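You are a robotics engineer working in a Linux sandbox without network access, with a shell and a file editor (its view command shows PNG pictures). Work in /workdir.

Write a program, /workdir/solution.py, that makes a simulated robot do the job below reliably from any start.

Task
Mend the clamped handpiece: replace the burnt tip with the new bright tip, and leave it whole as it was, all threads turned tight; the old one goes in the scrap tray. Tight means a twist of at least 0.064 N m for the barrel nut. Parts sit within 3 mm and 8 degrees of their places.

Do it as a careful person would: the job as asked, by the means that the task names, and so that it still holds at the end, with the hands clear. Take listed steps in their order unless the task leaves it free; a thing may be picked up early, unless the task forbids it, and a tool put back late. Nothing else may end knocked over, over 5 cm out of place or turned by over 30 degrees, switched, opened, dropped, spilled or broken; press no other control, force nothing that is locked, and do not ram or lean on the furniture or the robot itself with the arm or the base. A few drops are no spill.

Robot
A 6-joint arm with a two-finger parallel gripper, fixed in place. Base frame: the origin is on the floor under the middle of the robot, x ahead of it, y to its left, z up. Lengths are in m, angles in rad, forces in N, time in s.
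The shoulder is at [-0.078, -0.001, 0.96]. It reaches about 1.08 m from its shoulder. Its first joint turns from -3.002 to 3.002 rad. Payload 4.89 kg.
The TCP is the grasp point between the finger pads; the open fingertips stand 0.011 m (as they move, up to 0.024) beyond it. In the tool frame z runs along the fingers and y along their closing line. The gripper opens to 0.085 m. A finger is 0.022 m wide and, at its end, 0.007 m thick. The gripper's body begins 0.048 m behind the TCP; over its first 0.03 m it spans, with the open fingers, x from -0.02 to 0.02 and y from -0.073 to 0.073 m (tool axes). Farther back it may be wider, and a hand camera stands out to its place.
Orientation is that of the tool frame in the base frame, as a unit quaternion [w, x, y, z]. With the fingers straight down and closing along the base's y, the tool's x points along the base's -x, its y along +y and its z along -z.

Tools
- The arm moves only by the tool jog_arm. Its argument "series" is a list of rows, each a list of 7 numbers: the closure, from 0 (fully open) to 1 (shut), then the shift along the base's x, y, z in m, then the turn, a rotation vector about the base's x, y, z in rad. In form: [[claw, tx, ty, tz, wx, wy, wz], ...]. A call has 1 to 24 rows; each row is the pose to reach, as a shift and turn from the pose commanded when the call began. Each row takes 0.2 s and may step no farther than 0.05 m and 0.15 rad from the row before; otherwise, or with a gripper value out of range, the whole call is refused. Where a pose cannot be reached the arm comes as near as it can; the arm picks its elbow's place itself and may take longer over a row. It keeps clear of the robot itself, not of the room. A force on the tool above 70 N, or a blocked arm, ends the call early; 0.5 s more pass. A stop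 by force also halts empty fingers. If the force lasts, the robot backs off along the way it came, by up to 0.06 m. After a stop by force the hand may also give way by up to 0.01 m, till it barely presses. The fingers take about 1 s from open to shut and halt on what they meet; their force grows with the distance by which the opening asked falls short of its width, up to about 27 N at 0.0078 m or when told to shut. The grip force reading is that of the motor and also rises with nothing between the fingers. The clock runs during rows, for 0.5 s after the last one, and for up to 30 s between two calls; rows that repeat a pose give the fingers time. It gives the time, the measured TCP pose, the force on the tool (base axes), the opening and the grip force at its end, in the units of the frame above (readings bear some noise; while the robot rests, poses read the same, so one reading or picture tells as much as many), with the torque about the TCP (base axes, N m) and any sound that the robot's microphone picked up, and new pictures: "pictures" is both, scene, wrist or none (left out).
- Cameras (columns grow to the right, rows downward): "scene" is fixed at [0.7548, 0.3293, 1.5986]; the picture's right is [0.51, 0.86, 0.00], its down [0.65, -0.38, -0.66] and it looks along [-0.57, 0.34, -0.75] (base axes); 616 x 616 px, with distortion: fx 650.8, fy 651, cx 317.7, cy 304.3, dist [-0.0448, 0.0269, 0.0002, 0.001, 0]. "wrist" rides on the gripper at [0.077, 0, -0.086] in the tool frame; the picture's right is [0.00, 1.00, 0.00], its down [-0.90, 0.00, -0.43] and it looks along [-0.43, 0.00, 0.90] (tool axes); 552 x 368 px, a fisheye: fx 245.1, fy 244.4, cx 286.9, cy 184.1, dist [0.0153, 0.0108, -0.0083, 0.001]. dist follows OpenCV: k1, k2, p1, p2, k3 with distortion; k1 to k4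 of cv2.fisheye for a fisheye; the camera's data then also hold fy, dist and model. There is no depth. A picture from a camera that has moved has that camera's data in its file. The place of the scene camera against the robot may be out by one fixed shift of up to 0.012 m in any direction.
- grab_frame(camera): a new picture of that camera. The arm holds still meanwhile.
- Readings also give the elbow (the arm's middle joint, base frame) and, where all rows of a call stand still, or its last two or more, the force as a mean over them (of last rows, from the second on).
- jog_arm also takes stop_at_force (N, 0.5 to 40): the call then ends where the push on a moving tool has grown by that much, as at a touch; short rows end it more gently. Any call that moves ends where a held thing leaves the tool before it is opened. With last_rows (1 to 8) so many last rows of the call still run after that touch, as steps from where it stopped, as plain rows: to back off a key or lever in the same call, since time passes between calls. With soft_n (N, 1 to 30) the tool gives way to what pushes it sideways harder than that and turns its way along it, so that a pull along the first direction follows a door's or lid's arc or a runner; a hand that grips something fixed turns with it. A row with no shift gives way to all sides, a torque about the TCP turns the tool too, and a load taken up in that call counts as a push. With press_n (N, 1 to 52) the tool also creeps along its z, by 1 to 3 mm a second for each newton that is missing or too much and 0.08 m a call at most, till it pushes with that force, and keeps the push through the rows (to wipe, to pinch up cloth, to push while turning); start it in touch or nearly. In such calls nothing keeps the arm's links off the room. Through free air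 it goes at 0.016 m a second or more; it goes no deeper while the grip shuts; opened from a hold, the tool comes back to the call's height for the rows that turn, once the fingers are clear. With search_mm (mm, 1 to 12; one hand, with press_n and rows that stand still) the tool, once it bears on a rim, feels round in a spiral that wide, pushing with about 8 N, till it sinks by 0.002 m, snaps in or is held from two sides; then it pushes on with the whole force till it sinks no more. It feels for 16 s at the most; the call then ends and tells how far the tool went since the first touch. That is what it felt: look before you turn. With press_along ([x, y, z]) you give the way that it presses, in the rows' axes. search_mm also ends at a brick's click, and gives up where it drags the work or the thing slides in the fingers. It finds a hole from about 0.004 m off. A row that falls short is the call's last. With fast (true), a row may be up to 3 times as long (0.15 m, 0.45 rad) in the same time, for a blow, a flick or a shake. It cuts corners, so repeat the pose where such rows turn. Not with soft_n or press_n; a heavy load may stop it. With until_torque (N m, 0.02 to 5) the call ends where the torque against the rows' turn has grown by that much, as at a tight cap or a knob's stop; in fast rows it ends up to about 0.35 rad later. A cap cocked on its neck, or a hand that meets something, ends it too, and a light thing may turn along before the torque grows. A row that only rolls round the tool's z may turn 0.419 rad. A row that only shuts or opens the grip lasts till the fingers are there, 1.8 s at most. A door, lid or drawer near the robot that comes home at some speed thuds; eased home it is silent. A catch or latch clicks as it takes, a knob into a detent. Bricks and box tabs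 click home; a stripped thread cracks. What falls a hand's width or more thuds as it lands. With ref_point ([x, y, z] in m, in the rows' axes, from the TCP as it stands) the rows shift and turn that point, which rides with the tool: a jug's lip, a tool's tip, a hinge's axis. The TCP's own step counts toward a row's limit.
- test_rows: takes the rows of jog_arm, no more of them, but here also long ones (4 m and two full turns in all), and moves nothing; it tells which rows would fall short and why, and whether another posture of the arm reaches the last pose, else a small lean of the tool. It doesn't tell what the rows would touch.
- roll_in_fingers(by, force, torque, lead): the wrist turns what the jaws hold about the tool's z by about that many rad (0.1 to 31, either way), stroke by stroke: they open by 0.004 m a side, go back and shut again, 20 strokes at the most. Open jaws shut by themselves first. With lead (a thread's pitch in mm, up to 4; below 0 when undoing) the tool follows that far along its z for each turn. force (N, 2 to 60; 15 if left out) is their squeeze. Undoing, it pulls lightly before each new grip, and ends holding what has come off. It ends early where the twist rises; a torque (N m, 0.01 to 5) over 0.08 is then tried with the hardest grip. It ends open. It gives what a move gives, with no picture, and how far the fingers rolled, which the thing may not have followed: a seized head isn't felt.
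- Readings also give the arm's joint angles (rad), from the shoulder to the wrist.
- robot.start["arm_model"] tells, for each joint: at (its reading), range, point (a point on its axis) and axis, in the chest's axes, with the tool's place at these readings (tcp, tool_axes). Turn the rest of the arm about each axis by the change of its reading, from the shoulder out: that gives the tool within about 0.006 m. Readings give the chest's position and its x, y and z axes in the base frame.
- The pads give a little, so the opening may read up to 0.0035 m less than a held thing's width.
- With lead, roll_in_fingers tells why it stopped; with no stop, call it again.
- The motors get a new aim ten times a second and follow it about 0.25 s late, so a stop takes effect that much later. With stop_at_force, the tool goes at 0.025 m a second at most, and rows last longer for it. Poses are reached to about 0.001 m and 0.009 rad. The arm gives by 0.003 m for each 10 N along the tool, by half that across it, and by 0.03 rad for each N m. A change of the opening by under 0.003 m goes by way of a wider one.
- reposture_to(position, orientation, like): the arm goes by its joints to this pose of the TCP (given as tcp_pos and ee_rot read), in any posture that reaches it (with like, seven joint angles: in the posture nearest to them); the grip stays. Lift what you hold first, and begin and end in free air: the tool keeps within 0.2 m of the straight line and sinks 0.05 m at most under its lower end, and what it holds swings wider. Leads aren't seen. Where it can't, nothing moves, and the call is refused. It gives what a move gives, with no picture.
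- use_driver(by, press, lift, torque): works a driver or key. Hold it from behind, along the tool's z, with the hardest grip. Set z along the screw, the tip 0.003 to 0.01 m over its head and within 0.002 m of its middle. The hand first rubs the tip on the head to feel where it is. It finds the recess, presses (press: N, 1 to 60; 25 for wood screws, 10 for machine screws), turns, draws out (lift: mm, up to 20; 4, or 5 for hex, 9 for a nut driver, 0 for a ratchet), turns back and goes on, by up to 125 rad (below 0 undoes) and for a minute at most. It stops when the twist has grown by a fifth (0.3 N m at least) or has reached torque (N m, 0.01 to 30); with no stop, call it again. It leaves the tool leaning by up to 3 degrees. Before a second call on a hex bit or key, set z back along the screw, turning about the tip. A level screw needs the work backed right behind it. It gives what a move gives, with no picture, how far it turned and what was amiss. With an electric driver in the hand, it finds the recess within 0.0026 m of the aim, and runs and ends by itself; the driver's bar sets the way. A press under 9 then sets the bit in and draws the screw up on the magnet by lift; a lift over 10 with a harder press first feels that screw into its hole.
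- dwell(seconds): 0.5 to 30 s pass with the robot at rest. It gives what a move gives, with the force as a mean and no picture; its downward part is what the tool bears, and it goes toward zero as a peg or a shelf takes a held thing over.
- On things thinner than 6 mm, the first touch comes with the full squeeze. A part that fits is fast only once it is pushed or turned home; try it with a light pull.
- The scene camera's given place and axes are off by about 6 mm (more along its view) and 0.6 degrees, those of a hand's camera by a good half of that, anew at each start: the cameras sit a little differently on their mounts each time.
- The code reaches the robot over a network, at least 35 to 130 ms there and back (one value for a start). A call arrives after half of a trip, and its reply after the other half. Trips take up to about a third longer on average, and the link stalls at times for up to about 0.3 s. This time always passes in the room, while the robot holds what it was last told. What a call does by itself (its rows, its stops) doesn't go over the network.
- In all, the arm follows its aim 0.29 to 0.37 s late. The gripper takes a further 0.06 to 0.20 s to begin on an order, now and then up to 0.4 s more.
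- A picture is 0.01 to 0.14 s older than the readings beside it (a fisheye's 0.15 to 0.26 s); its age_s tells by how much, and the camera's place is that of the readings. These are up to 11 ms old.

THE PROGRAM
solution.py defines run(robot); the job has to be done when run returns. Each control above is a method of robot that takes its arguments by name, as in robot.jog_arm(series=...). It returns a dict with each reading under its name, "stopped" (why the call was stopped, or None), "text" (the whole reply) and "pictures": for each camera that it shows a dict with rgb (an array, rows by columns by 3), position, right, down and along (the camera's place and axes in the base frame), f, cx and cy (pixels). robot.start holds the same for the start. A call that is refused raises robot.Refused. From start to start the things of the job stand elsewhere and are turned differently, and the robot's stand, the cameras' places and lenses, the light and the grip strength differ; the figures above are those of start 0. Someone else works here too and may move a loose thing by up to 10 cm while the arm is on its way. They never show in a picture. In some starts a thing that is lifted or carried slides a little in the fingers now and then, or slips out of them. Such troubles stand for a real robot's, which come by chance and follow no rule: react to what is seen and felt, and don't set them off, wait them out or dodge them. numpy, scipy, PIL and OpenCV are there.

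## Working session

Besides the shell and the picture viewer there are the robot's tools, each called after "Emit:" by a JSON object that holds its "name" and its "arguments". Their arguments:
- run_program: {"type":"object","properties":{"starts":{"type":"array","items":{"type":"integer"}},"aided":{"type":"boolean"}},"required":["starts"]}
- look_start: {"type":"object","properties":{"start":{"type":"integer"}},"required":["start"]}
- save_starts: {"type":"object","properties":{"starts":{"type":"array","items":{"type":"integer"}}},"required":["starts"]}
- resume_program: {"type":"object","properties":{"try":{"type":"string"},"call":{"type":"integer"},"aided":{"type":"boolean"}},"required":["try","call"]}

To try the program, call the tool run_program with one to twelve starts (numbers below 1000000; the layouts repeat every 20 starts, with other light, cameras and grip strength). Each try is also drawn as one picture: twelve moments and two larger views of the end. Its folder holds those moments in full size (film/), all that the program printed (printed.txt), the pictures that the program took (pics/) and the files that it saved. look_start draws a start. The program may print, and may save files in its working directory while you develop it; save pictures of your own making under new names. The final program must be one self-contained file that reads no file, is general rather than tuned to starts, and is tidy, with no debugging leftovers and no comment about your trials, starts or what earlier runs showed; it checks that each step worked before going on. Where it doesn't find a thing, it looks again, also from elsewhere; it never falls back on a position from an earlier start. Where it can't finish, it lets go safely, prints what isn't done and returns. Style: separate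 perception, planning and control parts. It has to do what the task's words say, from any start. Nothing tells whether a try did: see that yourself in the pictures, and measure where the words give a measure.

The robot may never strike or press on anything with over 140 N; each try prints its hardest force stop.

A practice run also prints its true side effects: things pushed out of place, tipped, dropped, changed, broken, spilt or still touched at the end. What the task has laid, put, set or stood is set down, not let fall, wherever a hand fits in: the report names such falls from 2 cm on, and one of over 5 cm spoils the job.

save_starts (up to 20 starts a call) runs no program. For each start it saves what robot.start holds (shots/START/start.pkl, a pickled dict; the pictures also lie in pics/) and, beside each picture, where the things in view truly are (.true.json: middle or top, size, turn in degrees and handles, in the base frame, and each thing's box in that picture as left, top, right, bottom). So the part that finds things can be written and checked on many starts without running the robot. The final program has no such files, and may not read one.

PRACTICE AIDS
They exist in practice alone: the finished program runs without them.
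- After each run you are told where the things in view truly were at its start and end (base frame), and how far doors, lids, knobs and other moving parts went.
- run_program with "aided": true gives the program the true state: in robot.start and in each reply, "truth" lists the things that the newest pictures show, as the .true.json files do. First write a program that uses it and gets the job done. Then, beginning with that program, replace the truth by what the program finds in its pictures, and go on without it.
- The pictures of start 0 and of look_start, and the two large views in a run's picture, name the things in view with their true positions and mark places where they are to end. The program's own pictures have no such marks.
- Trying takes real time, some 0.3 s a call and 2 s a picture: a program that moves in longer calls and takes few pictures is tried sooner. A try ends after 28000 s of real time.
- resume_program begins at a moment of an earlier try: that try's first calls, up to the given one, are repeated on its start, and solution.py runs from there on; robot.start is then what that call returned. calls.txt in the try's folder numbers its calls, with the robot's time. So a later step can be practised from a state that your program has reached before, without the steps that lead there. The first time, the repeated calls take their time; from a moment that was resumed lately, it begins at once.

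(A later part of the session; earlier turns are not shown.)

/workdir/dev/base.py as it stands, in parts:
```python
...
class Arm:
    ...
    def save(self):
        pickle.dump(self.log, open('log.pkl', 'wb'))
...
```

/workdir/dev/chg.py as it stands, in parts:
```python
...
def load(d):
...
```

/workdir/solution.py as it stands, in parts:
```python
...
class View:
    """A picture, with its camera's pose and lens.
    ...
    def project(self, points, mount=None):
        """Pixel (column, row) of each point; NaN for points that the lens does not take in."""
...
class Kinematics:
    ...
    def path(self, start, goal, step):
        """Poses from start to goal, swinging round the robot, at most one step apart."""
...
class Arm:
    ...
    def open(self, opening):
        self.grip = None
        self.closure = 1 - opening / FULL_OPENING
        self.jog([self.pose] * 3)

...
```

Emit:
{"name": "run_program", "arguments": {"starts": [84,85,86,87,88,89,90,91,92,93,94,95], "aided": false}}

```text
start 84: the program ran to its end; ended at 688 s after 198 calls; force stops 0; side effects: none; picture: runs/041_start84/film.png
truly, at the start (base frame, m): bright tip middle [0.26, -0.606, 0.79], turned -77.0 degrees; barrel nut middle [0.39, -0.57, 0.913], turned -90.0 degrees; burnt tip middle [0.39, -0.57, 0.931], turned -90.0 degrees; scrap top [0.385, -0.649, 0.764], turned 108.0 degrees
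truly, at the end (base frame, m): bright tip middle [0.39, -0.57, 0.931], turned -2.0 degrees; barrel nut middle [0.39, -0.57, 0.913], turned 11.0 degrees; burnt tip middle [0.386, -0.651, 0.767], turned 141.0 degrees; scrap top [0.385, -0.648, 0.764], turned 108.0 degrees; charger plug middle [0.545, -0.55, 0.802], turned 90.0 degrees; scrap tray middle [0.385, -0.648, 0.769], turned 108.0 degrees; tip rack middle [0.255, -0.585, 0.77], turned -77.0 degrees; dead board middle [0.52, -0.68, 0.761], turned 96.0 degrees; donor board middle [0.52, -0.75, 0.761], turned 93.0 degrees; charger cord middle [0.654, -0.683, 0.78]; white usb-a plug middle [0.601, -0.788, 0.764], turned 64.0 degrees; phone cell middle [0.51, -0.86, 0.763], turned 86.0 degrees
Done: the bright tip is fitted, the nut is tight and the burnt tip is in the tray.

start 85: the program ran to its end; ended at 695 s after 192 calls; force stops 0; side effects: none; picture: runs/041_start85/film.png
truly, at the start (base frame, m): bright tip middle [0.599, 0.088, 0.79], turned 7.0 degrees; barrel nut middle [0.62, 0.24, 0.913], turned 0.0 degrees; burnt tip middle [0.62, 0.24, 0.931], turned 0.0 degrees; scrap top [0.706, 0.201, 0.764], turned 127.0 degrees; charger plug middle [0.6, 0.395, 0.802], turned 180.0 degrees; tip rack middle [0.577, 0.085, 0.77], turned 7.0 degrees; scrap tray middle [0.706, 0.201, 0.769], turned 127.0 degrees
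truly, at the end (base frame, m): bright tip middle [0.62, 0.24, 0.931], turned -54.0 degrees; barrel nut middle [0.62, 0.24, 0.913], turned 120.0 degrees; burnt tip middle [0.709, 0.204, 0.767], turned -49.0 degrees; scrap top [0.706, 0.201, 0.764], turned 127.0 degrees; charger plug middle [0.6, 0.395, 0.802], turned 180.0 degrees; scrap tray middle [0.706, 0.201, 0.769], turned 127.0 degrees; tip rack middle [0.577, 0.085, 0.77], turned 7.0 degrees; dead board middle [0.73, 0.37, 0.761], turned -174.0 degrees; donor board middle [0.8, 0.37, 0.761], turned -177.0 degrees; charger cord middle [0.733, 0.504, 0.78]; white usb-a plug middle [0.838, 0.451, 0.764], turned 153.0 degrees; phone cell middle [0.91, 0.36, 0.763], turned 176.0 degrees
Done: the bright tip is fitted, the nut is tight and the burnt tip is in the tray.

start 86: the program ran to its end; ended at 702 s after 200 calls; force stops 0; side effects: none; picture: runs/041_start86/film.png
truly, at the start (base frame, m): bright tip middle [0.648, 0.181, 0.79], turned 33.0 degrees; barrel nut middle [0.57, 0.24, 0.913], turned 0.0 degrees; burnt tip middle [0.57, 0.24, 0.931], turned 0.0 degrees; scrap top [0.655, 0.278, 0.764], turned 18.0 degrees
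truly, at the end (base frame, m): bright tip middle [0.57, 0.24, 0.931], turned 36.0 degrees; barrel nut middle [0.57, 0.24, 0.913], turned 60.0 degrees; burnt tip middle [0.659, 0.276, 0.767], turned -130.0 degrees; scrap top [0.655, 0.279, 0.764], turned 18.0 degrees; charger plug middle [0.55, 0.395, 0.802], turned 180.0 degrees; scrap tray middle [0.655, 0.279, 0.769], turned 18.0 degrees; tip rack middle [0.63, 0.17, 0.77], turned 33.0 degrees; dead board middle [0.68, 0.37, 0.761], turned -174.0 degrees; donor board middle [0.75, 0.37, 0.761], turned -177.0 degrees; charger cord middle [0.683, 0.503, 0.78]; white usb-a plug middle [0.788, 0.45, 0.764], turned 153.0 degrees; phone cell middle [0.86, 0.36, 0.763], turned 176.0 degrees
Done: the bright tip is fitted, the nut is tight and the burnt tip is in the tray.

start 87: the program ran to its end; ended at 695 s after 182 calls; force stops 0; side effects: none; picture: runs/041_start87/film.png
truly, at the start (base frame, m): bright tip middle [0.399, 0.536, 0.79], turned 53.0 degrees; barrel nut middle [0.269, 0.608, 0.913], turned 45.0 degrees; burnt tip middle [0.269, 0.608, 0.931], turned 45.0 degrees; scrap top [0.344, 0.658, 0.764], turned 9.0 degrees; tip rack middle [0.385, 0.518, 0.77], turned 53.0 degrees
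truly, at the end (base frame, m): bright tip middle [0.269, 0.608, 0.931], turned 11.0 degrees; barrel nut middle [0.269, 0.608, 0.913], turned 168.0 degrees; burnt tip middle [0.342, 0.663, 0.767], turned 12.0 degrees; scrap top [0.343, 0.658, 0.764], turned 8.0 degrees; charger plug middle [0.145, 0.704, 0.802], turned -135.0 degrees; scrap tray middle [0.343, 0.658, 0.769], turned 8.0 degrees; tip rack middle [0.385, 0.519, 0.77], turned 53.0 degrees; dead board middle [0.255, 0.778, 0.761], turned -129.0 degrees; donor board middle [0.304, 0.827, 0.761], turned -132.0 degrees; charger cord middle [0.162, 0.875, 0.78]; white usb-a plug middle [0.274, 0.911, 0.764], turned -162.0 degrees; phone cell middle [0.389, 0.898, 0.763], turned -139.0 degrees
Done: the bright tip is fitted, the nut is tight and the burnt tip is in the tray.

start 88: the program ran to its end; ended at 704 s after 185 calls; force stops 0; side effects: none; picture: runs/041_start88/film.png
truly, at the start (base frame, m): bright tip middle [0.592, 0.084, 0.79], turned -11.0 degrees; barrel nut middle [0.62, 0.24, 0.913], turned 0.0 degrees; burnt tip middle [0.62, 0.24, 0.931], turned 0.0 degrees; scrap top [0.697, 0.146, 0.764], turned 148.0 degrees
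truly, at the end (base frame, m): bright tip middle [0.62, 0.24, 0.931], turned 120.0 degrees; barrel nut middle [0.62, 0.24, 0.913], turned 119.0 degrees; burnt tip middle [0.696, 0.146, 0.767], turned 146.0 degrees; scrap top [0.696, 0.146, 0.764], turned 148.0 degrees; charger plug middle [0.6, 0.395, 0.802], turned 180.0 degrees; scrap tray middle [0.696, 0.146, 0.769], turned 148.0 degrees; tip rack middle [0.57, 0.088, 0.77], turned -11.0 degrees; dead board middle [0.73, 0.37, 0.761], turned -174.0 degrees; donor board middle [0.8, 0.37, 0.761], turned -177.0 degrees; charger cord middle [0.733, 0.504, 0.78]; white usb-a plug middle [0.838, 0.451, 0.764], turned 153.0 degrees; phone cell middle [0.91, 0.36, 0.763], turned 176.0 degrees
Done: the bright tip is fitted, the nut is tight and the burnt tip is in the tray.

start 89: the program ran to its end; ended at 683 s after 199 calls; force stops 0; side effects: none; picture: runs/041_start89/film.png
truly, at the start (base frame, m): bright tip middle [0.684, 0.107, 0.79], turned 20.0 degrees; barrel nut middle [0.72, 0.19, 0.913], turned 0.0 degrees; burnt tip middle [0.72, 0.19, 0.931], turned 0.0 degrees; scrap top [0.76, 0.117, 0.764], turned 4.0 degrees
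truly, at the end (base frame, m): bright tip middle [0.72, 0.19, 0.931], turned 118.0 degrees; barrel nut middle [0.72, 0.19, 0.913], turned -63.0 degrees; burnt tip middle [0.76, 0.114, 0.767], turned -173.0 degrees; scrap top [0.76, 0.117, 0.764], turned 4.0 degrees; charger plug middle [0.7, 0.345, 0.802], turned 180.0 degrees; scrap tray middle [0.76, 0.117, 0.769], turned 4.0 degrees; tip rack middle [0.663, 0.1, 0.77], turned 21.0 degrees; dead board middle [0.83, 0.32, 0.761], turned -174.0 degrees; donor board middle [0.9, 0.32, 0.761], turned -177.0 degrees; charger cord middle [0.833, 0.454, 0.78]; white usb-a plug middle [0.938, 0.401, 0.764], turned 153.0 degrees; phone cell middle [1.01, 0.31, 0.763], turned 176.0 degrees
Done: the bright tip is fitted, the nut is tight and the burnt tip is in the tray.

start 90: the program ran to its end; ended at 686 s after 191 calls; force stops 0; side effects: none; picture: runs/041_start90/film.png
truly, at the start (base frame, m): bright tip middle [0.78, 0.127, 0.79], turned 1.0 degrees; barrel nut middle [0.72, 0.19, 0.913], turned 0.0 degrees; scrap top [0.763, 0.046, 0.764], turned -85.0 degrees
truly, at the end (base frame, m): barrel nut middle [0.72, 0.19, 0.913], turned 81.0 degrees; burnt tip middle [0.764, 0.047, 0.767], turned -88.0 degrees; scrap top [0.763, 0.046, 0.764], turned -85.0 degrees; charger plug middle [0.7, 0.345, 0.802], turned 180.0 degrees; tip rack middle [0.758, 0.127, 0.77], turned 1.0 degrees; scrap tray middle [0.763, 0.046, 0.769], turned -85.0 degrees; dead board middle [0.83, 0.32, 0.761], turned -174.0 degrees; donor board middle [0.9, 0.32, 0.761], turned -177.0 degrees; charger cord middle [0.833, 0.454, 0.78]; white usb-a plug middle [0.938, 0.401, 0.764], turned 153.0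 degrees; phone cell middle [1.01, 0.31, 0.763], turned 176.0 degrees
Done: the bright tip is fitted, the nut is tight and the burnt tip is in the tray.

start 91: the program ran to its end; ended at 671 s after 181 calls; force stops 0; side effects: none; picture: runs/041_start91/film.png
truly, at the start (base frame, m): bright tip middle [0.539, 0.019, 0.79], turned 31.0 degrees; barrel nut middle [0.57, 0.14, 0.913], turned 0.0 degrees; burnt tip middle [0.57, 0.14, 0.931], turned 0.0 degrees; scrap top [0.653, 0.184, 0.764], turned -31.0 degrees; tip rack middle [0.52, 0.007, 0.77], turned 31.0 degrees; charger plug middle [0.55, 0.295, 0.802], turned 180.0 degrees
truly, at the end (base frame, m): bright tip middle [0.57, 0.14, 0.931], turned -23.0 degrees; barrel nut middle [0.57, 0.14, 0.913], turned 77.0 degrees; burnt tip middle [0.654, 0.182, 0.767], turned -33.0 degrees; scrap top [0.652, 0.184, 0.764], turned -31.0 degrees; charger plug middle [0.55, 0.295, 0.802], turned 180.0 degrees; scrap tray middle [0.652, 0.184, 0.769], turned -31.0 degrees; tip rack middle [0.52, 0.007, 0.77], turned 31.0 degrees; dead board middle [0.68, 0.27, 0.761], turned -174.0 degrees; donor board middle [0.75, 0.27, 0.761], turned -177.0 degrees; charger cord middle [0.683, 0.404, 0.78]; white usb-a plug middle [0.788, 0.351, 0.764], turned 153.0 degrees; phone cell middle [0.86, 0.26, 0.763], turned 176.0 degrees
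Done: the bright tip is fitted, the nut is tight and the burnt tip is in the tray.

start 92: the program ran to its end; ended at 718 s after 179 calls; force stops 0; side effects: none; picture: runs/041_start92/film.png
truly, at the start (base frame, m): bright tip middle [0.456, 0.57, 0.79], turned 43.0 degrees; barrel nut middle [0.375, 0.643, 0.913], turned 45.0 degrees; burnt tip middle [0.375, 0.643, 0.931], turned 45.0 degrees; scrap top [0.437, 0.718, 0.764], turned 72.0 degrees
truly, at the end (base frame, m): bright tip middle [0.375, 0.643, 0.931], turned 100.0 degrees; barrel nut middle [0.375, 0.643, 0.913], turned -173.0 degrees; burnt tip middle [0.437, 0.717, 0.767], turned -109.0 degrees; scrap top [0.437, 0.718, 0.764], turned 72.0 degrees; charger plug middle [0.251, 0.739, 0.802], turned -135.0 degrees; scrap tray middle [0.437, 0.718, 0.769], turned 72.0 degrees; tip rack middle [0.44, 0.555, 0.77], turned 43.0 degrees; dead board middle [0.361, 0.813, 0.761], turned -129.0 degrees; donor board middle [0.41, 0.863, 0.761], turned -132.0 degrees; charger cord middle [0.268, 0.91, 0.78]; white usb-a plug middle [0.38, 0.947, 0.764], turned -162.0 degrees; phone cell middle [0.495, 0.933, 0.763], turned -139.0 degrees
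Done: the bright tip is fitted, the nut is tight and the burnt tip is in the tray.

start 93: the program ran to its end; ended at 677 s after 185 calls; force stops 0; side effects: none; picture: runs/041_start93/film.png
truly, at the start (base frame, m): bright tip middle [0.735, 0.135, 0.79], turned -37.0 degrees; barrel nut middle [0.77, 0.24, 0.913], turned 0.0 degrees; burnt tip middle [0.77, 0.24, 0.931], turned 0.0 degrees; scrap top [0.855, 0.16, 0.764], turned 0.0 degrees
truly, at the end (base frame, m): bright tip middle [0.77, 0.24, 0.931], turned 47.0 degrees; barrel nut middle [0.77, 0.24, 0.913], turned 111.0 degrees; burnt tip middle [0.854, 0.161, 0.767], turned -3.0 degrees; scrap top [0.855, 0.159, 0.764], turned 0.0 degrees; charger plug middle [0.75, 0.395, 0.802], turned 180.0 degrees; tip rack middle [0.719, 0.148, 0.77], turned -37.0 degrees; scrap tray middle [0.855, 0.159, 0.769], turned 0.0 degrees; dead board middle [0.88, 0.37, 0.761], turned -174.0 degrees; donor board middle [0.95, 0.37, 0.761], turned -177.0 degrees; charger cord middle [0.883, 0.503, 0.78]; white usb-a plug middle [0.988, 0.45, 0.764], turned 153.0 degrees; phone cell middle [1.06, 0.36, 0.763], turned 176.0 degrees
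Done: the bright tip is fitted, the nut is tight and the burnt tip is in the tray.

start 94: the program ran to its end; ended at 686 s after 204 calls; force stops 0; side effects: none; picture: runs/041_start94/film.png
truly, at the start (base frame, m): bright tip middle [0.414, 0.556, 0.79], turned 26.0 degrees; barrel nut middle [0.304, 0.573, 0.913], turned 45.0 degrees; burnt tip middle [0.304, 0.573, 0.931], turned 45.0 degrees; scrap top [0.364, 0.637, 0.764], turned 127.0 degrees; charger plug middle [0.18, 0.668, 0.802], turned -135.0 degrees
truly, at the end (base frame, m): bright tip middle [0.304, 0.573, 0.931], turned 36.0 degrees; barrel nut middle [0.304, 0.573, 0.913], turned 90.0 degrees; burnt tip middle [0.364, 0.634, 0.767], turned -58.0 degrees; scrap top [0.363, 0.636, 0.764], turned 126.0 degrees; charger plug middle [0.18, 0.668, 0.802], turned -135.0 degrees; scrap tray middle [0.363, 0.636, 0.769], turned 126.0 degrees; tip rack middle [0.394, 0.547, 0.77], turned 27.0 degrees; dead board middle [0.29, 0.742, 0.761], turned -129.0 degrees; donor board middle [0.339, 0.792, 0.761], turned -132.0 degrees; charger cord middle [0.198, 0.839, 0.78]; white usb-a plug middle [0.309, 0.876, 0.764], turned -162.0 degrees; phone cell middle [0.424, 0.863, 0.763], turned -139.0 degrees
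Note: the barrel nut slipped out of the fingers.
Done: the bright tip is fitted, the nut is tight and the burnt tip is in the tray.

start 95: the program ran to its end; ended at 696 s after 194 calls; force stops 0; side effects: none; picture: runs/041_start95/film.png
truly, at the start (base frame, m): bright tip middle [0.443, 0.589, 0.79], turned 45.0 degrees; barrel nut middle [0.41, 0.679, 0.913], turned 45.0 degrees; scrap top [0.53, 0.626, 0.764], turned -71.0 degrees
truly, at the end (base frame, m): barrel nut middle [0.41, 0.679, 0.913], turned 163.0 degrees; burnt tip middle [0.532, 0.629, 0.767], turned -42.0 degrees; scrap top [0.53, 0.626, 0.764], turned -71.0 degrees; charger plug middle [0.286, 0.774, 0.802], turned -135.0 degrees; tip rack middle [0.427, 0.574, 0.77], turned 45.0 degrees; scrap tray middle [0.53, 0.626, 0.769], turned -71.0 degrees; dead board middle [0.396, 0.849, 0.761], turned -129.0 degrees; donor board middle [0.445, 0.898, 0.761], turned -132.0 degrees; charger cord middle [0.304, 0.945, 0.78]; white usb-a plug middle [0.415, 0.982, 0.764], turned -162.0 degrees; phone cell middle [0.53, 0.969, 0.763], turned -139.0 degrees
Done: the bright tip is fitted, the nut is tight and the burnt tip is in the tray.
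```

View /workdir/runs/041_start90/film.png

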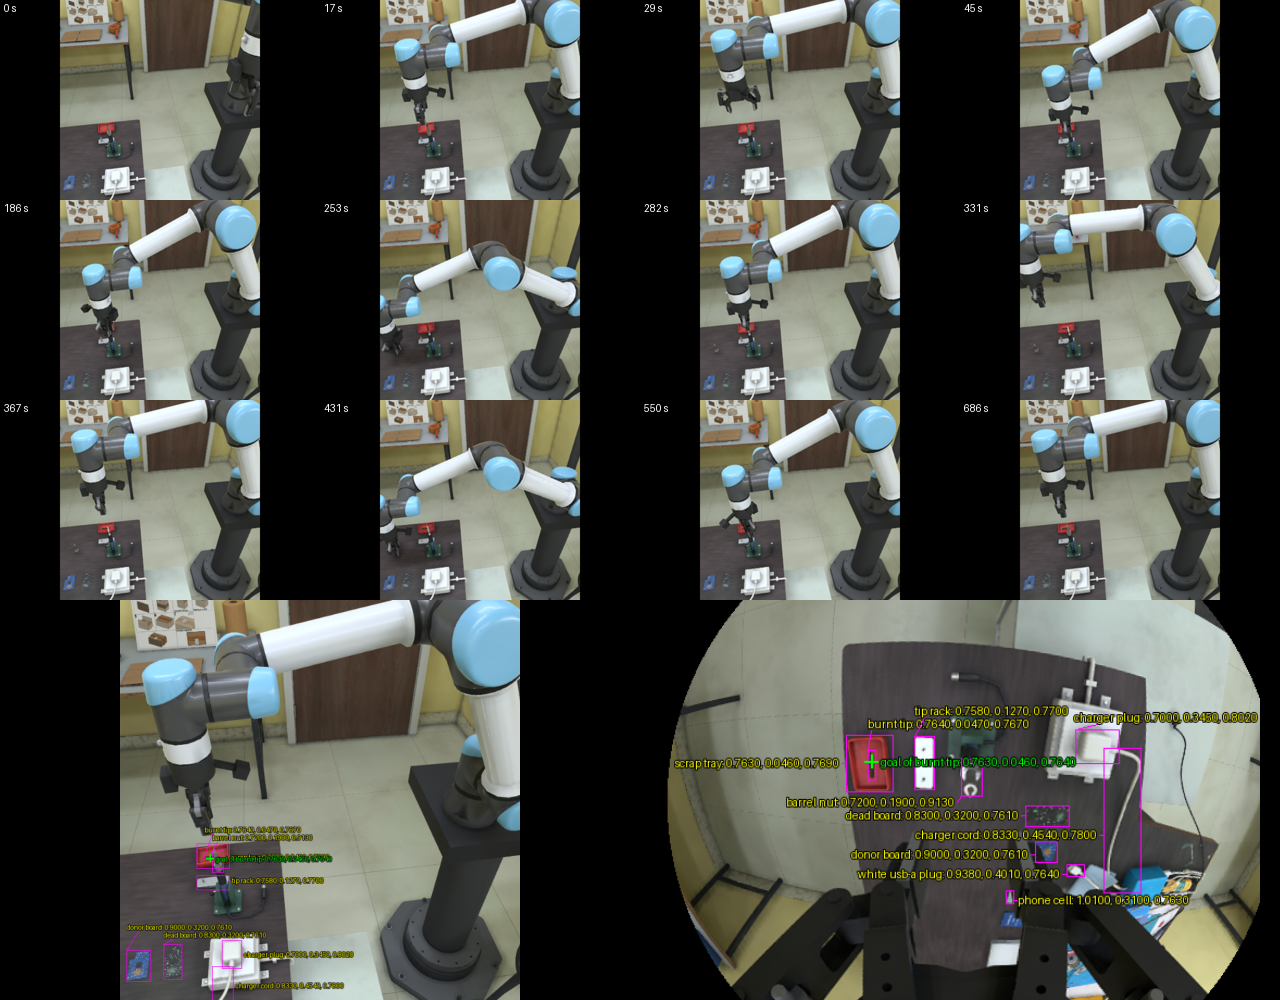

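View /workdir/runs/041_start95/film.png

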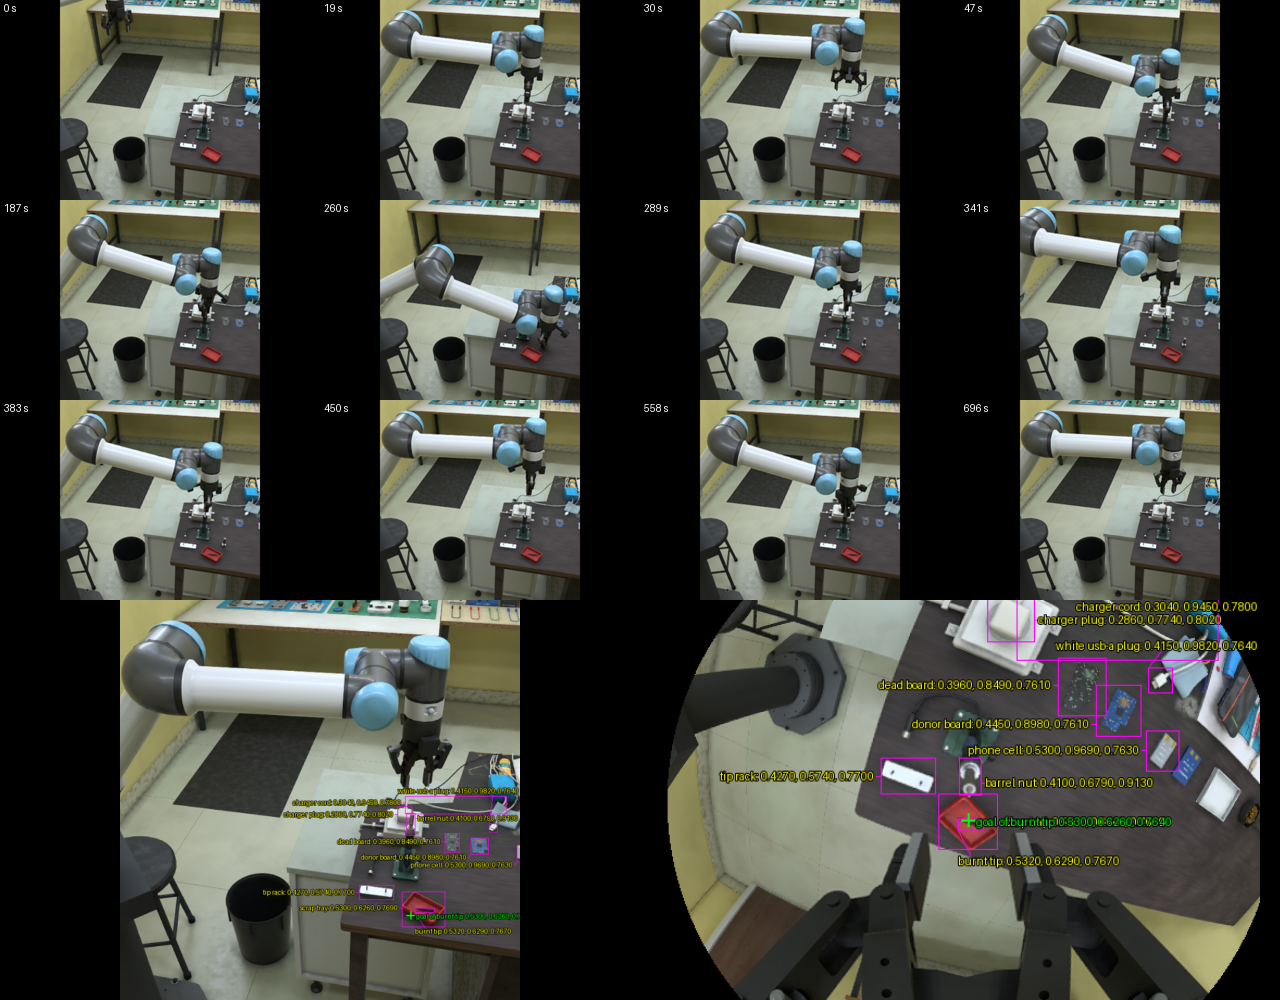

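View /workdir/runs/041_start94/film.png

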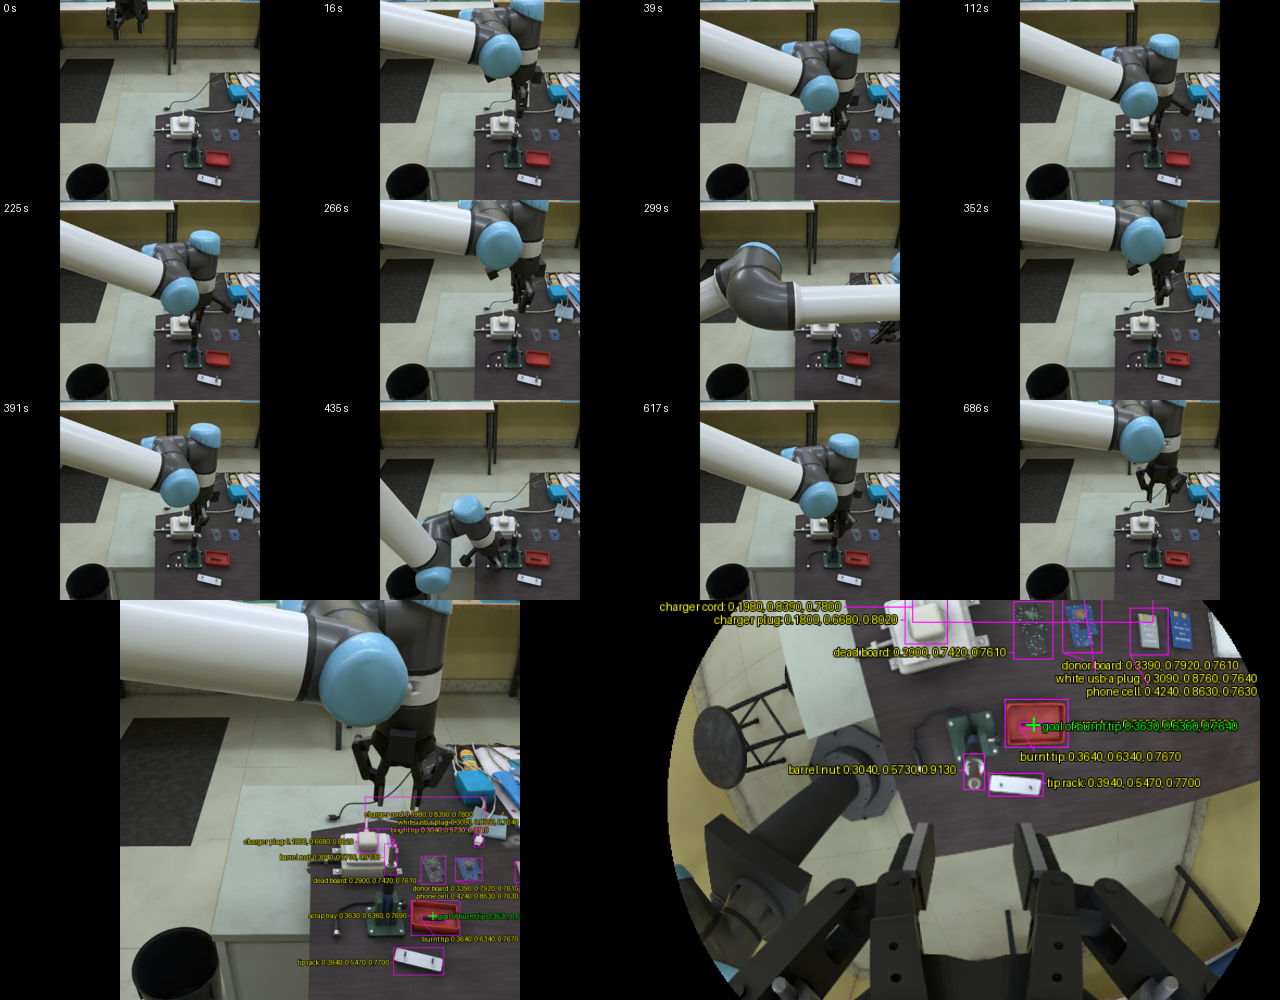

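```bash
cd /workdir && ls runs/041_start90 runs/041_start90/pics runs/041_start90/film | head -150; tail -25 runs/041_start90/calls.txt | cut -c1-260
```

```text
runs/041_start90:
calls.txt
film
film.png
pics
printed.txt
solution.py

runs/041_start90/film:
00_0s.png
01_17s.png
02_29s.png
03_45s.png
04_186s.png
05_253s.png
06_282s.png
07_331s.png
08_367s.png
09_431s.png
10_550s.png
11_686s.png

runs/041_start90/pics:
000_scene.json
000_scene.png
000_wrist.json
000_wrist.png
004_wrist.json
004_wrist.png
007_wrist.json
007_wrist.png
011_wrist.json
011_wrist.png
015_wrist.json
015_wrist.png
019_wrist.json
019_wrist.png
022_wrist.json
022_wrist.png
052_wrist.json
052_wrist.png
070_wrist.json
070_wrist.png
085_wrist.json
085_wrist.png
090_wrist.json
090_wrist.png
106_wrist.json
106_wrist.png
110_wrist.json
110_wrist.png
115_wrist.json
115_wrist.png
162_wrist.json
162_wrist.png
165_wrist.json
165_wrist.png
170_wrist.json
170_wrist.png
167 461.7 s dwell
168 463.4 s jog_arm
169 465.1 s jog_arm
170 467.4 s jog_arm
171 468.7 s jog_arm
172 469.6 s jog_arm
173 470.5 s jog_arm
174 471.8 s jog_arm
175 476.9 s jog_arm
176 478.4 s jog_arm
177 479.3 s jog_arm
178 481.2 s jog_arm
179 482.9 s jog_arm
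180 484.6 s jog_arm
181 549.9 s roll_in_fingers
182 611.2 s roll_in_fingers
183 616.1 s jog_arm
184 642.7 s roll_in_fingers
185 655.6 s roll_in_fingers
186 667.6 s roll_in_fingers
187 679.6 s roll_in_fingers
188 681.3 s jog_arm
189 683.6 s jog_arm
190 684.9 s jog_arm
191 685.8 s jog_arm
```

```bash
cd /workdir && ls runs/041_start95/pics | grep png | tr '\n' ' '; cat runs/041_start90/pics/162_wrist.json | head -c 700; echo
cat > dev/zoom_tip.py <<'E'
import sys, json, glob, numpy as np, cv2
sys.path.insert(0,'/workdir')
import solution as S
from PIL import Image
rows=[]
for run,xy in (('041_start90',(0.72,0.19)),('041_start95',(0.41,0.679))):
    tiles=[]
    files=sorted(glob.glob(f'/workdir/runs/{run}/pics/*_wrist.png'))
    for f in files[3:4]+files[-6:]:
        d=json.load(open(f[:-4]+'.json'))
        d['rgb']=np.array(Image.open(f).convert('RGB'))
        d.setdefault('model','fisheye')
        v=S.View(d)
        p=v.project(np.array([xy[0],xy[1],0.925]))
        if not np.isfinite(p).all(): p=np.array([276,184.])
        t=cv2.getRectSubPix(d['rgb'],(70,110),(float(p[0]),float(p[1])))
        t=cv2.resize(t,None,fx=3,fy=3,interpolation=cv2.INTER_CUBIC)
        cv2.putText(t,run[-2:]+':'+f.split('/')[-1][:3],(4,16),0,0.55,(255,255,0),1)
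        tiles.append(t)
    rows.append(np.hstack(tiles))
Image.fromarray(np.vstack(rows)).save('/workdir/dev/zoom_tip_041.png')
E
python dev/zoom_tip.py
```

```text
000_scene.png 000_wrist.png 004_wrist.png 008_wrist.png 011_wrist.png 015_wrist.png 019_wrist.png 022_wrist.png 050_wrist.png 068_wrist.png 082_wrist.png 088_wrist.png 104_wrist.png 107_wrist.png 113_wrist.png 161_wrist.png 164_wrist.png 170_wrist.png {"position": [0.8125, 0.154, 1.123], "right": [-0.0859, 0.9963, 0.0011], "down": [0.8986, 0.077, 0.4321], "along": [0.4305, 0.0381, -0.9018], "f": 245.1, "cx": 286.9, "cy": 184.1, "fy": 244.4, "dist": [0.0153, 0.0108, -0.0083, 0.001], "model": "fisheye", "age_s": 0.247}
```

View /workdir/dev/zoom_tip_041.png

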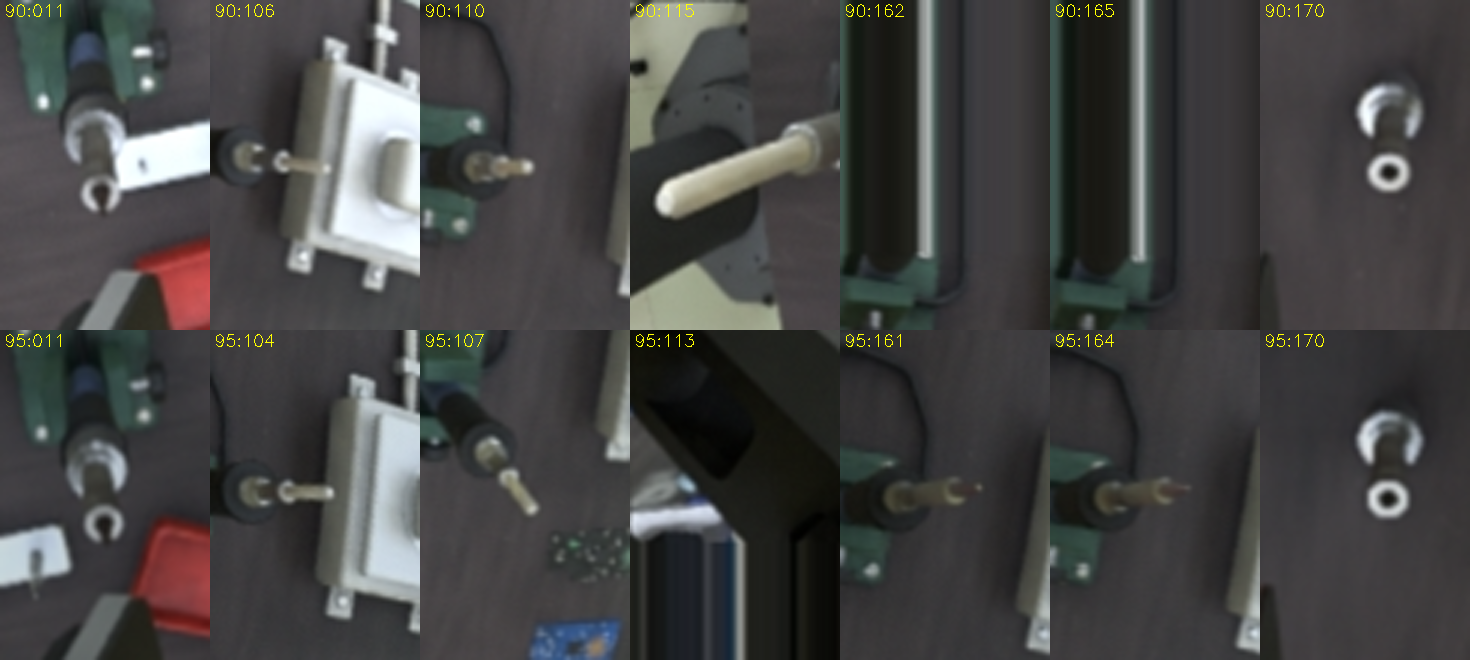

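```bash
cd /workdir && cat > dev/zoom_film.py <<'E'
import numpy as np, cv2, glob
from PIL import Image
tiles=[]
for n in ('00_0s','07_331s','08_367s','09_431s','11_686s'):
    im=np.array(Image.open(f'/workdir/runs/041_start90/film/{n}.png').convert('RGB'))
    s=im.shape[1]/400
    x,y=100*s,270*s
    t=cv2.getRectSubPix(im,(int(45*s),int(80*s)),(x,y))
    t=cv2.resize(t,(315,560),interpolation=cv2.INTER_CUBIC)
    cv2.putText(t,n,(4,16),0,0.55,(255,255,0),1)
    tiles.append(t)
print(im.shape)
Image.fromarray(np.hstack(tiles)).save('/workdir/dev/zoom_film_90.png')
E
python dev/zoom_film.py; grep -n "def fit_\|def check\|def push\|def put_on\|def slide\|def thread_on" solution.py; sed -n '/^class Job/,$p' solution.py | head -420
```

```text
(400, 640, 3)
384:def fit_outline(view, guess, size, feature, contrast):
1477:    def thread_on(self):
1579:    def fit_new_tip(self):
class Job:
    def __init__(self, robot):
        self.arm = Arm(robot)
        self.kinematics = self.arm.kinematics
        self.scene = View(robot.start['pictures']['scene'])
        self.place = None
        self.survey_poses = []      # from which the first views of the bench were taken
        self.last_seen = {}         # for each part, the point about which to look for it
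        self.slipped = set()        # the parts that have left the fingers unasked
        self.undone = []

    # -- getting about -----------------------------------------------------------------------

    def withdraw(self):
        """Draw the hand back from where it worked, the way it came; what it holds is first lifted."""
        pose = self.arm.pose
        self.arm.go(pose.raised(0.03) if self.arm.grip else pose.backed(0.03), 0.004)
        self.arm.go(self.kinematics.within_reach(pose.backed(HOVER)), 0.03)

    def rise(self):
        """Take the hand up to where it passes over everything, and set it upright."""
        pose = self.arm.pose
        if pose.point[2] < self.place.safe_height - 0.012:
            self.arm.go(self.place.above(pose))
        if pose.leans:
            self.arm.go(self.place.above(Pose(pose.point, pose.yaw)))

    def go_over(self, pose, extra_height=0.0):
        """Travel at a safe height to above a pose."""
        self.rise()
        self.arm.go(self.place.above(Pose(pose.point, pose.yaw), extra_height))
        if pose.leans:
            self.arm.go(self.place.above(pose, extra_height))

    def hover_at(self, pose):
        """Travel to where the fingers point at a pose from a short way off."""
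        hover = self.kinematics.within_reach(pose.backed(HOVER))
        self.go_over(hover)
        self.arm.go(hover)

    # -- looking -----------------------------------------------------------------------------

    def look_over(self, point, yaw=None, extra_height=0.0):
        """A view from above a point."""
        if yaw is None:
            neutral = self.kinematics.neutral_yaw(point)
            yaw = neutral + np.clip(wrapped(self.arm.pose.yaw - neutral), -2, 2)
        self.go_over(Pose(point - 0.05 * heading(yaw), yaw), extra_height)
        return self.arm.look()

    def views_from(self, poses):
        """A view from each of some poses that are above everything."""
        views = []
        for pose in poses:
            self.arm.go(self.kinematics.within_reach(pose))
            views.append(self.arm.look())
        return views

    def views_about(self, point):
        """Views of the bench about a point: from above it, then from all round."""
        yield self.look_over(point)
        neutral = self.kinematics.neutral_yaw(point)
        for turn in (0, -np.pi / 2, np.pi / 2):
            yield self.look_over(point + 0.08 * heading(neutral + turn), neutral + turn, 0.04)
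        yield self.look_over(point - 0.08 * heading(neutral), neutral, 0.04)

    def locate(self, find, near, confirm=False):
        """What find(view, near, radius) finds about a place, or None.

        What is seen from afar is looked at from above; with confirm, only that sighting counts.
        """
        for view in self.views_about(near):
            found = find(view, near, 0.25)
            if found is not None and level_distance(found.point, view.position) > 0.06:
                found = find(self.look_over(found.point), found.point, 0.12) or (None if confirm else found)
            if found is not None:
                return found
        return None

    def locate_tray(self, loaded=False):
        """Look for the tray, or only for one with a tip in it. Returns whether it is seen."""
        def find(view, near, radius):
            tray = find_tray(view, self.place.bench, near, radius)
            self.place.tray = tray or self.place.tray
            return tray if tray is not None and (not loaded or tray_holds_tip(view, tray)) else None

        near = self.place.tray.point if self.place.tray else self.place.axis
        return self.locate(find, near, confirm=True) is not None

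    def locate_standing(self, part):
        """The place of the nut upright on the bench, or of the bright tip on its peg; or None."""
        return None if part is OLD_TIP else self.locate(partial(self.place.sight, part), self.last_seen[part])

    def locate_fallen(self, part):
        """The place of a part as it shows when the first views of the bench are taken again, or None."""
        self.go_over(self.survey_poses[0])
        self.arm.open(FULL_OPENING)
        return self.place.sight_fallen(part, self.views_from(self.survey_poses))

    def locate_part(self, part):
        """The place of a loose part, or None."""
        if part is NEW_TIP and part in self.slipped:    # beside its peg, it might pass for being on it
            return self.locate_fallen(part) or self.locate_standing(part)
        return self.locate_standing(part) or self.locate_fallen(part)

    # -- survey ------------------------------------------------------------------------------

    def first_sight_of_clamp(self):
        """Find the clamp with the hand camera, where the scene camera suggests or by a sweep."""
        height = max(self.arm.pose.point[2], USUAL_BENCH_HEIGHT + 0.35)

        def clamp_below(point):
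            yaw = self.kinematics.neutral_yaw(point)
            view, = self.views_from([Pose(at_height(point - 0.07 * heading(yaw), height), yaw)])
            for patch in clamp_candidates(view, point, 0.4):
                clamp = find_screws(view, patch, 0.035, 0.15)
                if clamp is not None:
                    return clamp
            return None

        base = at_height(self.kinematics.base, USUAL_BENCH_HEIGHT + SCREW_HEIGHT)
        for fresh in (False, True):
            for point in clamp_candidates(self.arm.look_at_scene() if fresh else self.scene, base, 1.0):
                clamp = clamp_below(point)
                if clamp is not None:
                    return clamp
        seen_from_scene = self.scene.on_level(self.scene.position + self.scene.axes[:, 2], base[2])
        for turn in (0, 0.35, -0.35, 0.7, -0.7, 1.05, -1.05):
            clamp = clamp_below(base + 0.65 * heading(bearing(seen_from_scene - base) + turn))
            if clamp is not None:
                return clamp
        raise Unfinished('the clamp is not to be seen')

    def survey(self):
        """Measure the hand camera's mount and the handpiece's place, and map the bench."""
        clamp = self.first_sight_of_clamp()
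        neutral = self.kinematics.neutral_yaw(clamp.point)
        square = neutral + wrapped(clamp.yaw - neutral, np.pi / 2)
        views = []
        for extra_height in (0.0, 0.03, 0.06):
            above = clamp.point + (HANDPIECE_TOP + 0.045 + extra_height) * UP
            self.survey_poses = [Pose(above + tilt * (0.045 * UP - 0.09 * heading(neutral)),
                                      square + turn * np.pi / 2, lean_toward(neutral, tilt))
                                 for turn, tilt in ((-1, 0), (-1, 0.45), (0, 0), (1, 0.45), (1, 0))]
            views += self.views_from(self.survey_poses)
            mount, measured, agreeing = calibrate(views, clamp)
            if agreeing >= 5:
                break
        else:
            raise Unfinished('the views of the clamp do not agree')
        self.arm.mount = mount
        self.place = place = Workplace(self.kinematics, measured, [view.remounted(mount) for view in views])
        self.last_seen = {NUT: place.axis, NEW_TIP: place.rack.point if place.rack else place.axis}

    # -- parts on the bench ------------------------------------------------------------------

    @contextmanager
    def minding_slips(self):
        """If the held part slips away, note where, and go on after the block."""
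        try:
            yield
        except Slipped as slip:
            print(f'Note: {slip}.')
            self.slipped.add(self.arm.grip.part)
            self.last_seen[self.arm.grip.part] = self.arm.pose.point
            self.arm.open(NARROW_OPENING)

    def take_hold(self, grip, pose):
        """Bring the fingers about a part and shut them on it; if it is not there, draw back."""
        arm = self.arm
        arm.open(grip.opening)
        if not grip.crosswise:
            about_it = arm.approach(pose)
        else:
            about_it = arm.approach(pose.backed(0.003)) and arm.feel_down(pose.backed(-0.005))
            arm.go(arm.pose.backed(0.001))
        if about_it and arm.close(grip):
            return True
        arm.open(grip.opening)
        self.withdraw()
        return False

    def take_up(self, part, expected):
        """Lift a loose part, once a last look shows it where it is expected. Returns whether it came."""
        place, arm = self.place, self.arm
        for _ in range(3):
            grip, pose = place.grasp(part, expected, arm.pose.yaw)
            if grip is None:
                return False
            arm.open(grip.opening)
            self.hover_at(pose)
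            placed = expected if expected.final else place.follow(part, arm.look(), expected)
            if placed is None:
                return False
            if level_distance(placed.point, expected.point) < SAME_PLACE:
                break
            expected = placed
        else:
            return False
        if not self.take_hold(grip, pose.at(pose.point + placed.point - expected.point)):
            return False
        del place.loose[part]
        self.withdraw()
        return True

    def pick_up(self, part):
        """Find a loose part and lift it, held so that it can go where it belongs. Returns whether it is."""
        for _ in range(ATTEMPTS):
            placed = self.locate_part(part)
            if placed is None:
                break
            if not self.take_up(part, placed):
                self.place.note_miss(part)
            elif self.place.suits(self.arm.grip):
                return True
            else:
                self.put_aside()
        return False

    def set_down(self, pose, opening):
        """Lower the held part till it rests, which should be at about this pose, and leave it."""
        arm = self.arm
        self.last_seen[arm.grip.part] = pose.point
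        arm.go(pose.backed(0.06))
        arm.move(pose.backed(0.008), 0.004, stop_at_force=4)
        if not arm.feel_down(pose.backed(-0.015)):
            raise Unfinished(f'the {arm.grip.part.name} found nothing to rest on')
        arm.release(opening)
        self.withdraw()

    def put_aside(self):
        """Set the held part down on a bare spot of the bench."""
        grip = self.arm.grip
        for spot in self.place.free_spots():
            pose = self.place.bench_pose(grip, spot, self.arm.pose.yaw)
            if pose is not None and is_bare(self.look_over(spot, pose.yaw), spot, 0.02):
                self.hover_at(pose)
                self.set_down(pose, grip.opening)
                return
        raise Unfinished(f'there is no bare spot for the {grip.part.name}')

    def lay_in_tray(self):
        """Lay the held tip in the tray, once two looks in a row show the tray at one place."""
        place, arm = self.place, self.arm
        earlier = None
        for _ in range(ATTEMPTS):
            if not self.locate_tray():
                raise Unfinished('the scrap tray is not to be seen')
            pose = place.tray_pose(arm.grip, arm.pose.yaw)
            if pose is None:
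                raise Unfinished('the hand has no room over the scrap tray')
            self.hover_at(pose)
            other = follow_tray(arm.look(), place.tray) or earlier
            if other is not None and level_distance(other.point, place.tray.point) < SAME_PLACE:
                self.set_down(pose, NARROW_OPENING)
                return
            earlier = place.tray
        raise Unfinished('the scrap tray does not stay in place')

    # -- parts on the handpiece --------------------------------------------------------------

    def grip_on_axis(self, part, depth=0.0):
        """Take hold of a part on its seat, or so deep below. Returns whether it is there."""
        pose = self.place.on_axis(part.seat - depth + part.hang)
        self.go_over(pose)
        return self.take_hold(Grip(part), pose)

    def lift_off_axis(self):
        """Draw the held part up off the handpiece without prying. Returns whether it came."""
        top = Pose(at_height(self.place.axis, self.place.safe_height), self.arm.pose.yaw)
        for height in np.arange(self.arm.pose.point[2], top.point[2] - 0.012, 0.025):
            stage = top.at(at_height(top.point, min(top.point[2], height + 0.025)))
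            if not self.arm.move(stage, 0.003, stop_at_force=12):
                return False
        return True

    def thread_on(self):
        """Pass the held part down the handpiece to its seat and leave it there. Returns whether it went."""
        arm, grip = self.arm, self.arm.grip
        seated = self.place.seat_pose(grip)
        depth = grip.part.post_top - grip.part.seat
        self.go_over(seated)
        for radius_mm in (4, 4, 6):
            arm.settle(self.place.above(seated))
            arm.approach(seated.raised(depth + 0.008), force=4)
            sank = arm.search(radius_mm)
            gone_past = arm.pose.point[2] < seated.point[2] - 0.02
            sank = not gone_past and (sank or arm.search(radius_mm))
            down = arm.pose.point[2] < seated.point[2] + 0.8 * depth
            if sank and down and level_distance(arm.pose.point, seated.point) < grip.part.radius():
                self.last_seen[grip.part] = self.place.axis
                arm.release(grip.opening)
                self.withdraw()
                return True
            arm.go(self.place.above(arm.pose), 0.005)
            if gone_past:
                break
        return False

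    def fit(self, part):
        """Bring a loose part to its seat on the handpiece, and end with a fresh hold of it there."""
        for _ in range(ATTEMPTS):
            with self.minding_slips():
                if not self.pick_up(part):
                    raise Unfinished(f'the {part.name} could not be found and picked up')
                if not self.thread_on():
                    self.put_aside()
                    continue
            if self.grip_on_axis(part):
                return
        raise Unfinished(f'the {part.name} does not go on the handpiece')

    def recentre(self, share):
        """Set the open fingers square about the nut again, when this share of its thread is engaged."""
        if self.arm.grip:
            self.arm.open(Grip(NUT).opening)
        self.arm.settle(self.place.on_axis(NUT.seat - np.clip(share, 0, 1) * THREAD_LENGTH + NUT.hang))

    def unscrew_nut(self):
        """Turn the nut in the fingers off its thread, and lift it off the handpiece."""
        turned, effort = 0.0, {}
        while turned < 3 * THREAD_ANGLE:
            angle, stopped = self.arm.roll(-31, **effort)
            turned += max(angle, 5.0)
            if self.arm.grip and self.lift_off_axis():
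                return
            if stopped or turned > 1.3 * THREAD_ANGLE:
                effort = {'force': 40, 'torque': 0.3}
            self.recentre(1 - turned / THREAD_ANGLE)
        raise Unfinished('the barrel nut does not come off')

    def run_nut_down(self):
        """Turn the nut from the start of its thread. Returns whether it came snug at the end of it."""
        turned = 0.0
        for _ in range(2 * ATTEMPTS):
            angle, stopped = self.arm.roll(31, torque=SNUG_TORQUE)
            turned += angle
            if 'rose to the torque' in stopped:
                return turned > 0.8 * THREAD_ANGLE
            if turned > 3 * THREAD_ANGLE:
                break
            self.recentre(turned / THREAD_ANGLE)
        return False

    def tighten_nut(self):
        """Screw the nut down and tight. Returns whether it is."""
        if not self.run_nut_down():
            return False
        for _ in range(3):          # the knurl's own twist on the fingers can end one turn early
            self.arm.roll(1.0, torque=FINAL_TORQUE)
        return True

    # -- the steps ---------------------------------------------------------------------------

    def take_nut_off(self):
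        for attempt in range(ATTEMPTS):
            if not self.grip_on_axis(NUT, 0.0 if attempt else THREAD_LENGTH):
                break
            with self.minding_slips():
                self.unscrew_nut()
                self.put_aside()
                break
        if self.locate_part(NUT) is None:
            raise Unfinished('the barrel nut is not to be seen on the bench')

    def scrap_old_tip(self):
        for _ in range(ATTEMPTS):
            with self.minding_slips():
                if self.grip_on_axis(OLD_TIP):
                    if not self.lift_off_axis():
                        raise Unfinished('the burnt tip does not come off the heater')
                elif not self.pick_up(OLD_TIP):
                    break
                self.lay_in_tray()
            if self.locate_tray(loaded=True):
                return
        self.undone.append('bringing the burnt tip, which got lost, to the tray')

    def fit_new_tip(self):
        self.fit(NEW_TIP)
        if not self.arm.feel_down(self.arm.pose.raised(-0.006)):
            raise Unfinished('the bright tip does not rest on its seat')
        self.arm.release(Grip(NEW_TIP).opening)
        self.withdraw()

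    def put_nut_back(self):
        for last_attempt in (False, False, True):
            self.fit(NUT)
            tight = self.tighten_nut()
            self.arm.open(Grip(NUT).opening)
            self.withdraw()
            if tight:
                return
            if not last_attempt:
                self.take_nut_off()
        raise Unfinished('the barrel nut does not turn tight')

    def stand_clear(self):
        """Let go of what is held where it rests, and take the hand up out of the way."""
        arm = self.arm
        with self.minding_slips():
            on_handpiece = (level_distance(arm.pose.point, self.place.axis) < 0.03
                            and arm.pose.point[2] < self.place.safe_height - 0.03)
            if arm.grip and not on_handpiece:
                self.put_aside()
            if arm.grip:
                arm.release(arm.grip.opening)
        self.rise()


def run(robot):
    job = Job(robot)
    steps = [('finding the handpiece', job.survey),
             ('taking the barrel nut off', job.take_nut_off),
             ('scrapping the burnt tip', job.scrap_old_tip),
             ('fitting the bright tip', job.fit_new_tip),
             ('screwing the barrel nut tight', job.put_nut_back)]
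    troubles = (Unfinished, Slipped, robot.Refused)
    for index, (_, step) in enumerate(steps):
        try:
```

View /workdir/dev/zoom_film_90.png

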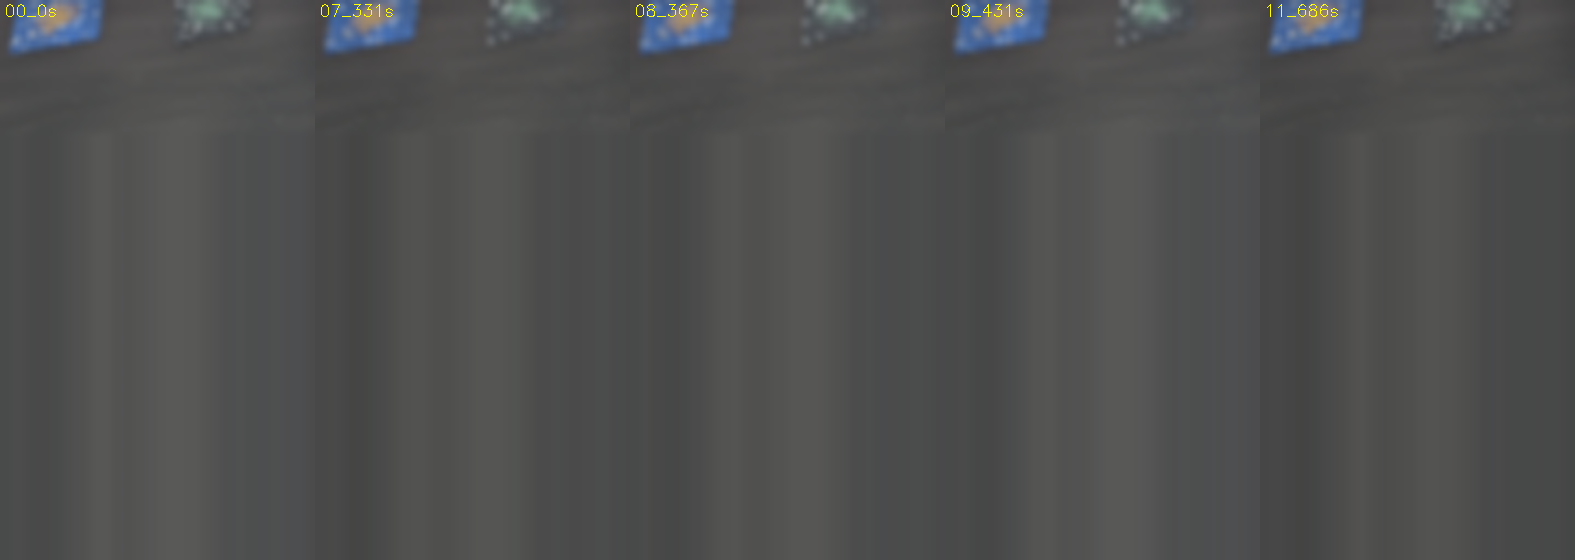

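```bash
cd /workdir && sed -i 's/s=im.shape\[1\]\/400/s=1/; s/x,y=100\*s,270\*s/x,y=220,276/' dev/zoom_film.py && python dev/zoom_film.py
```

```text
(400, 640, 3)
```

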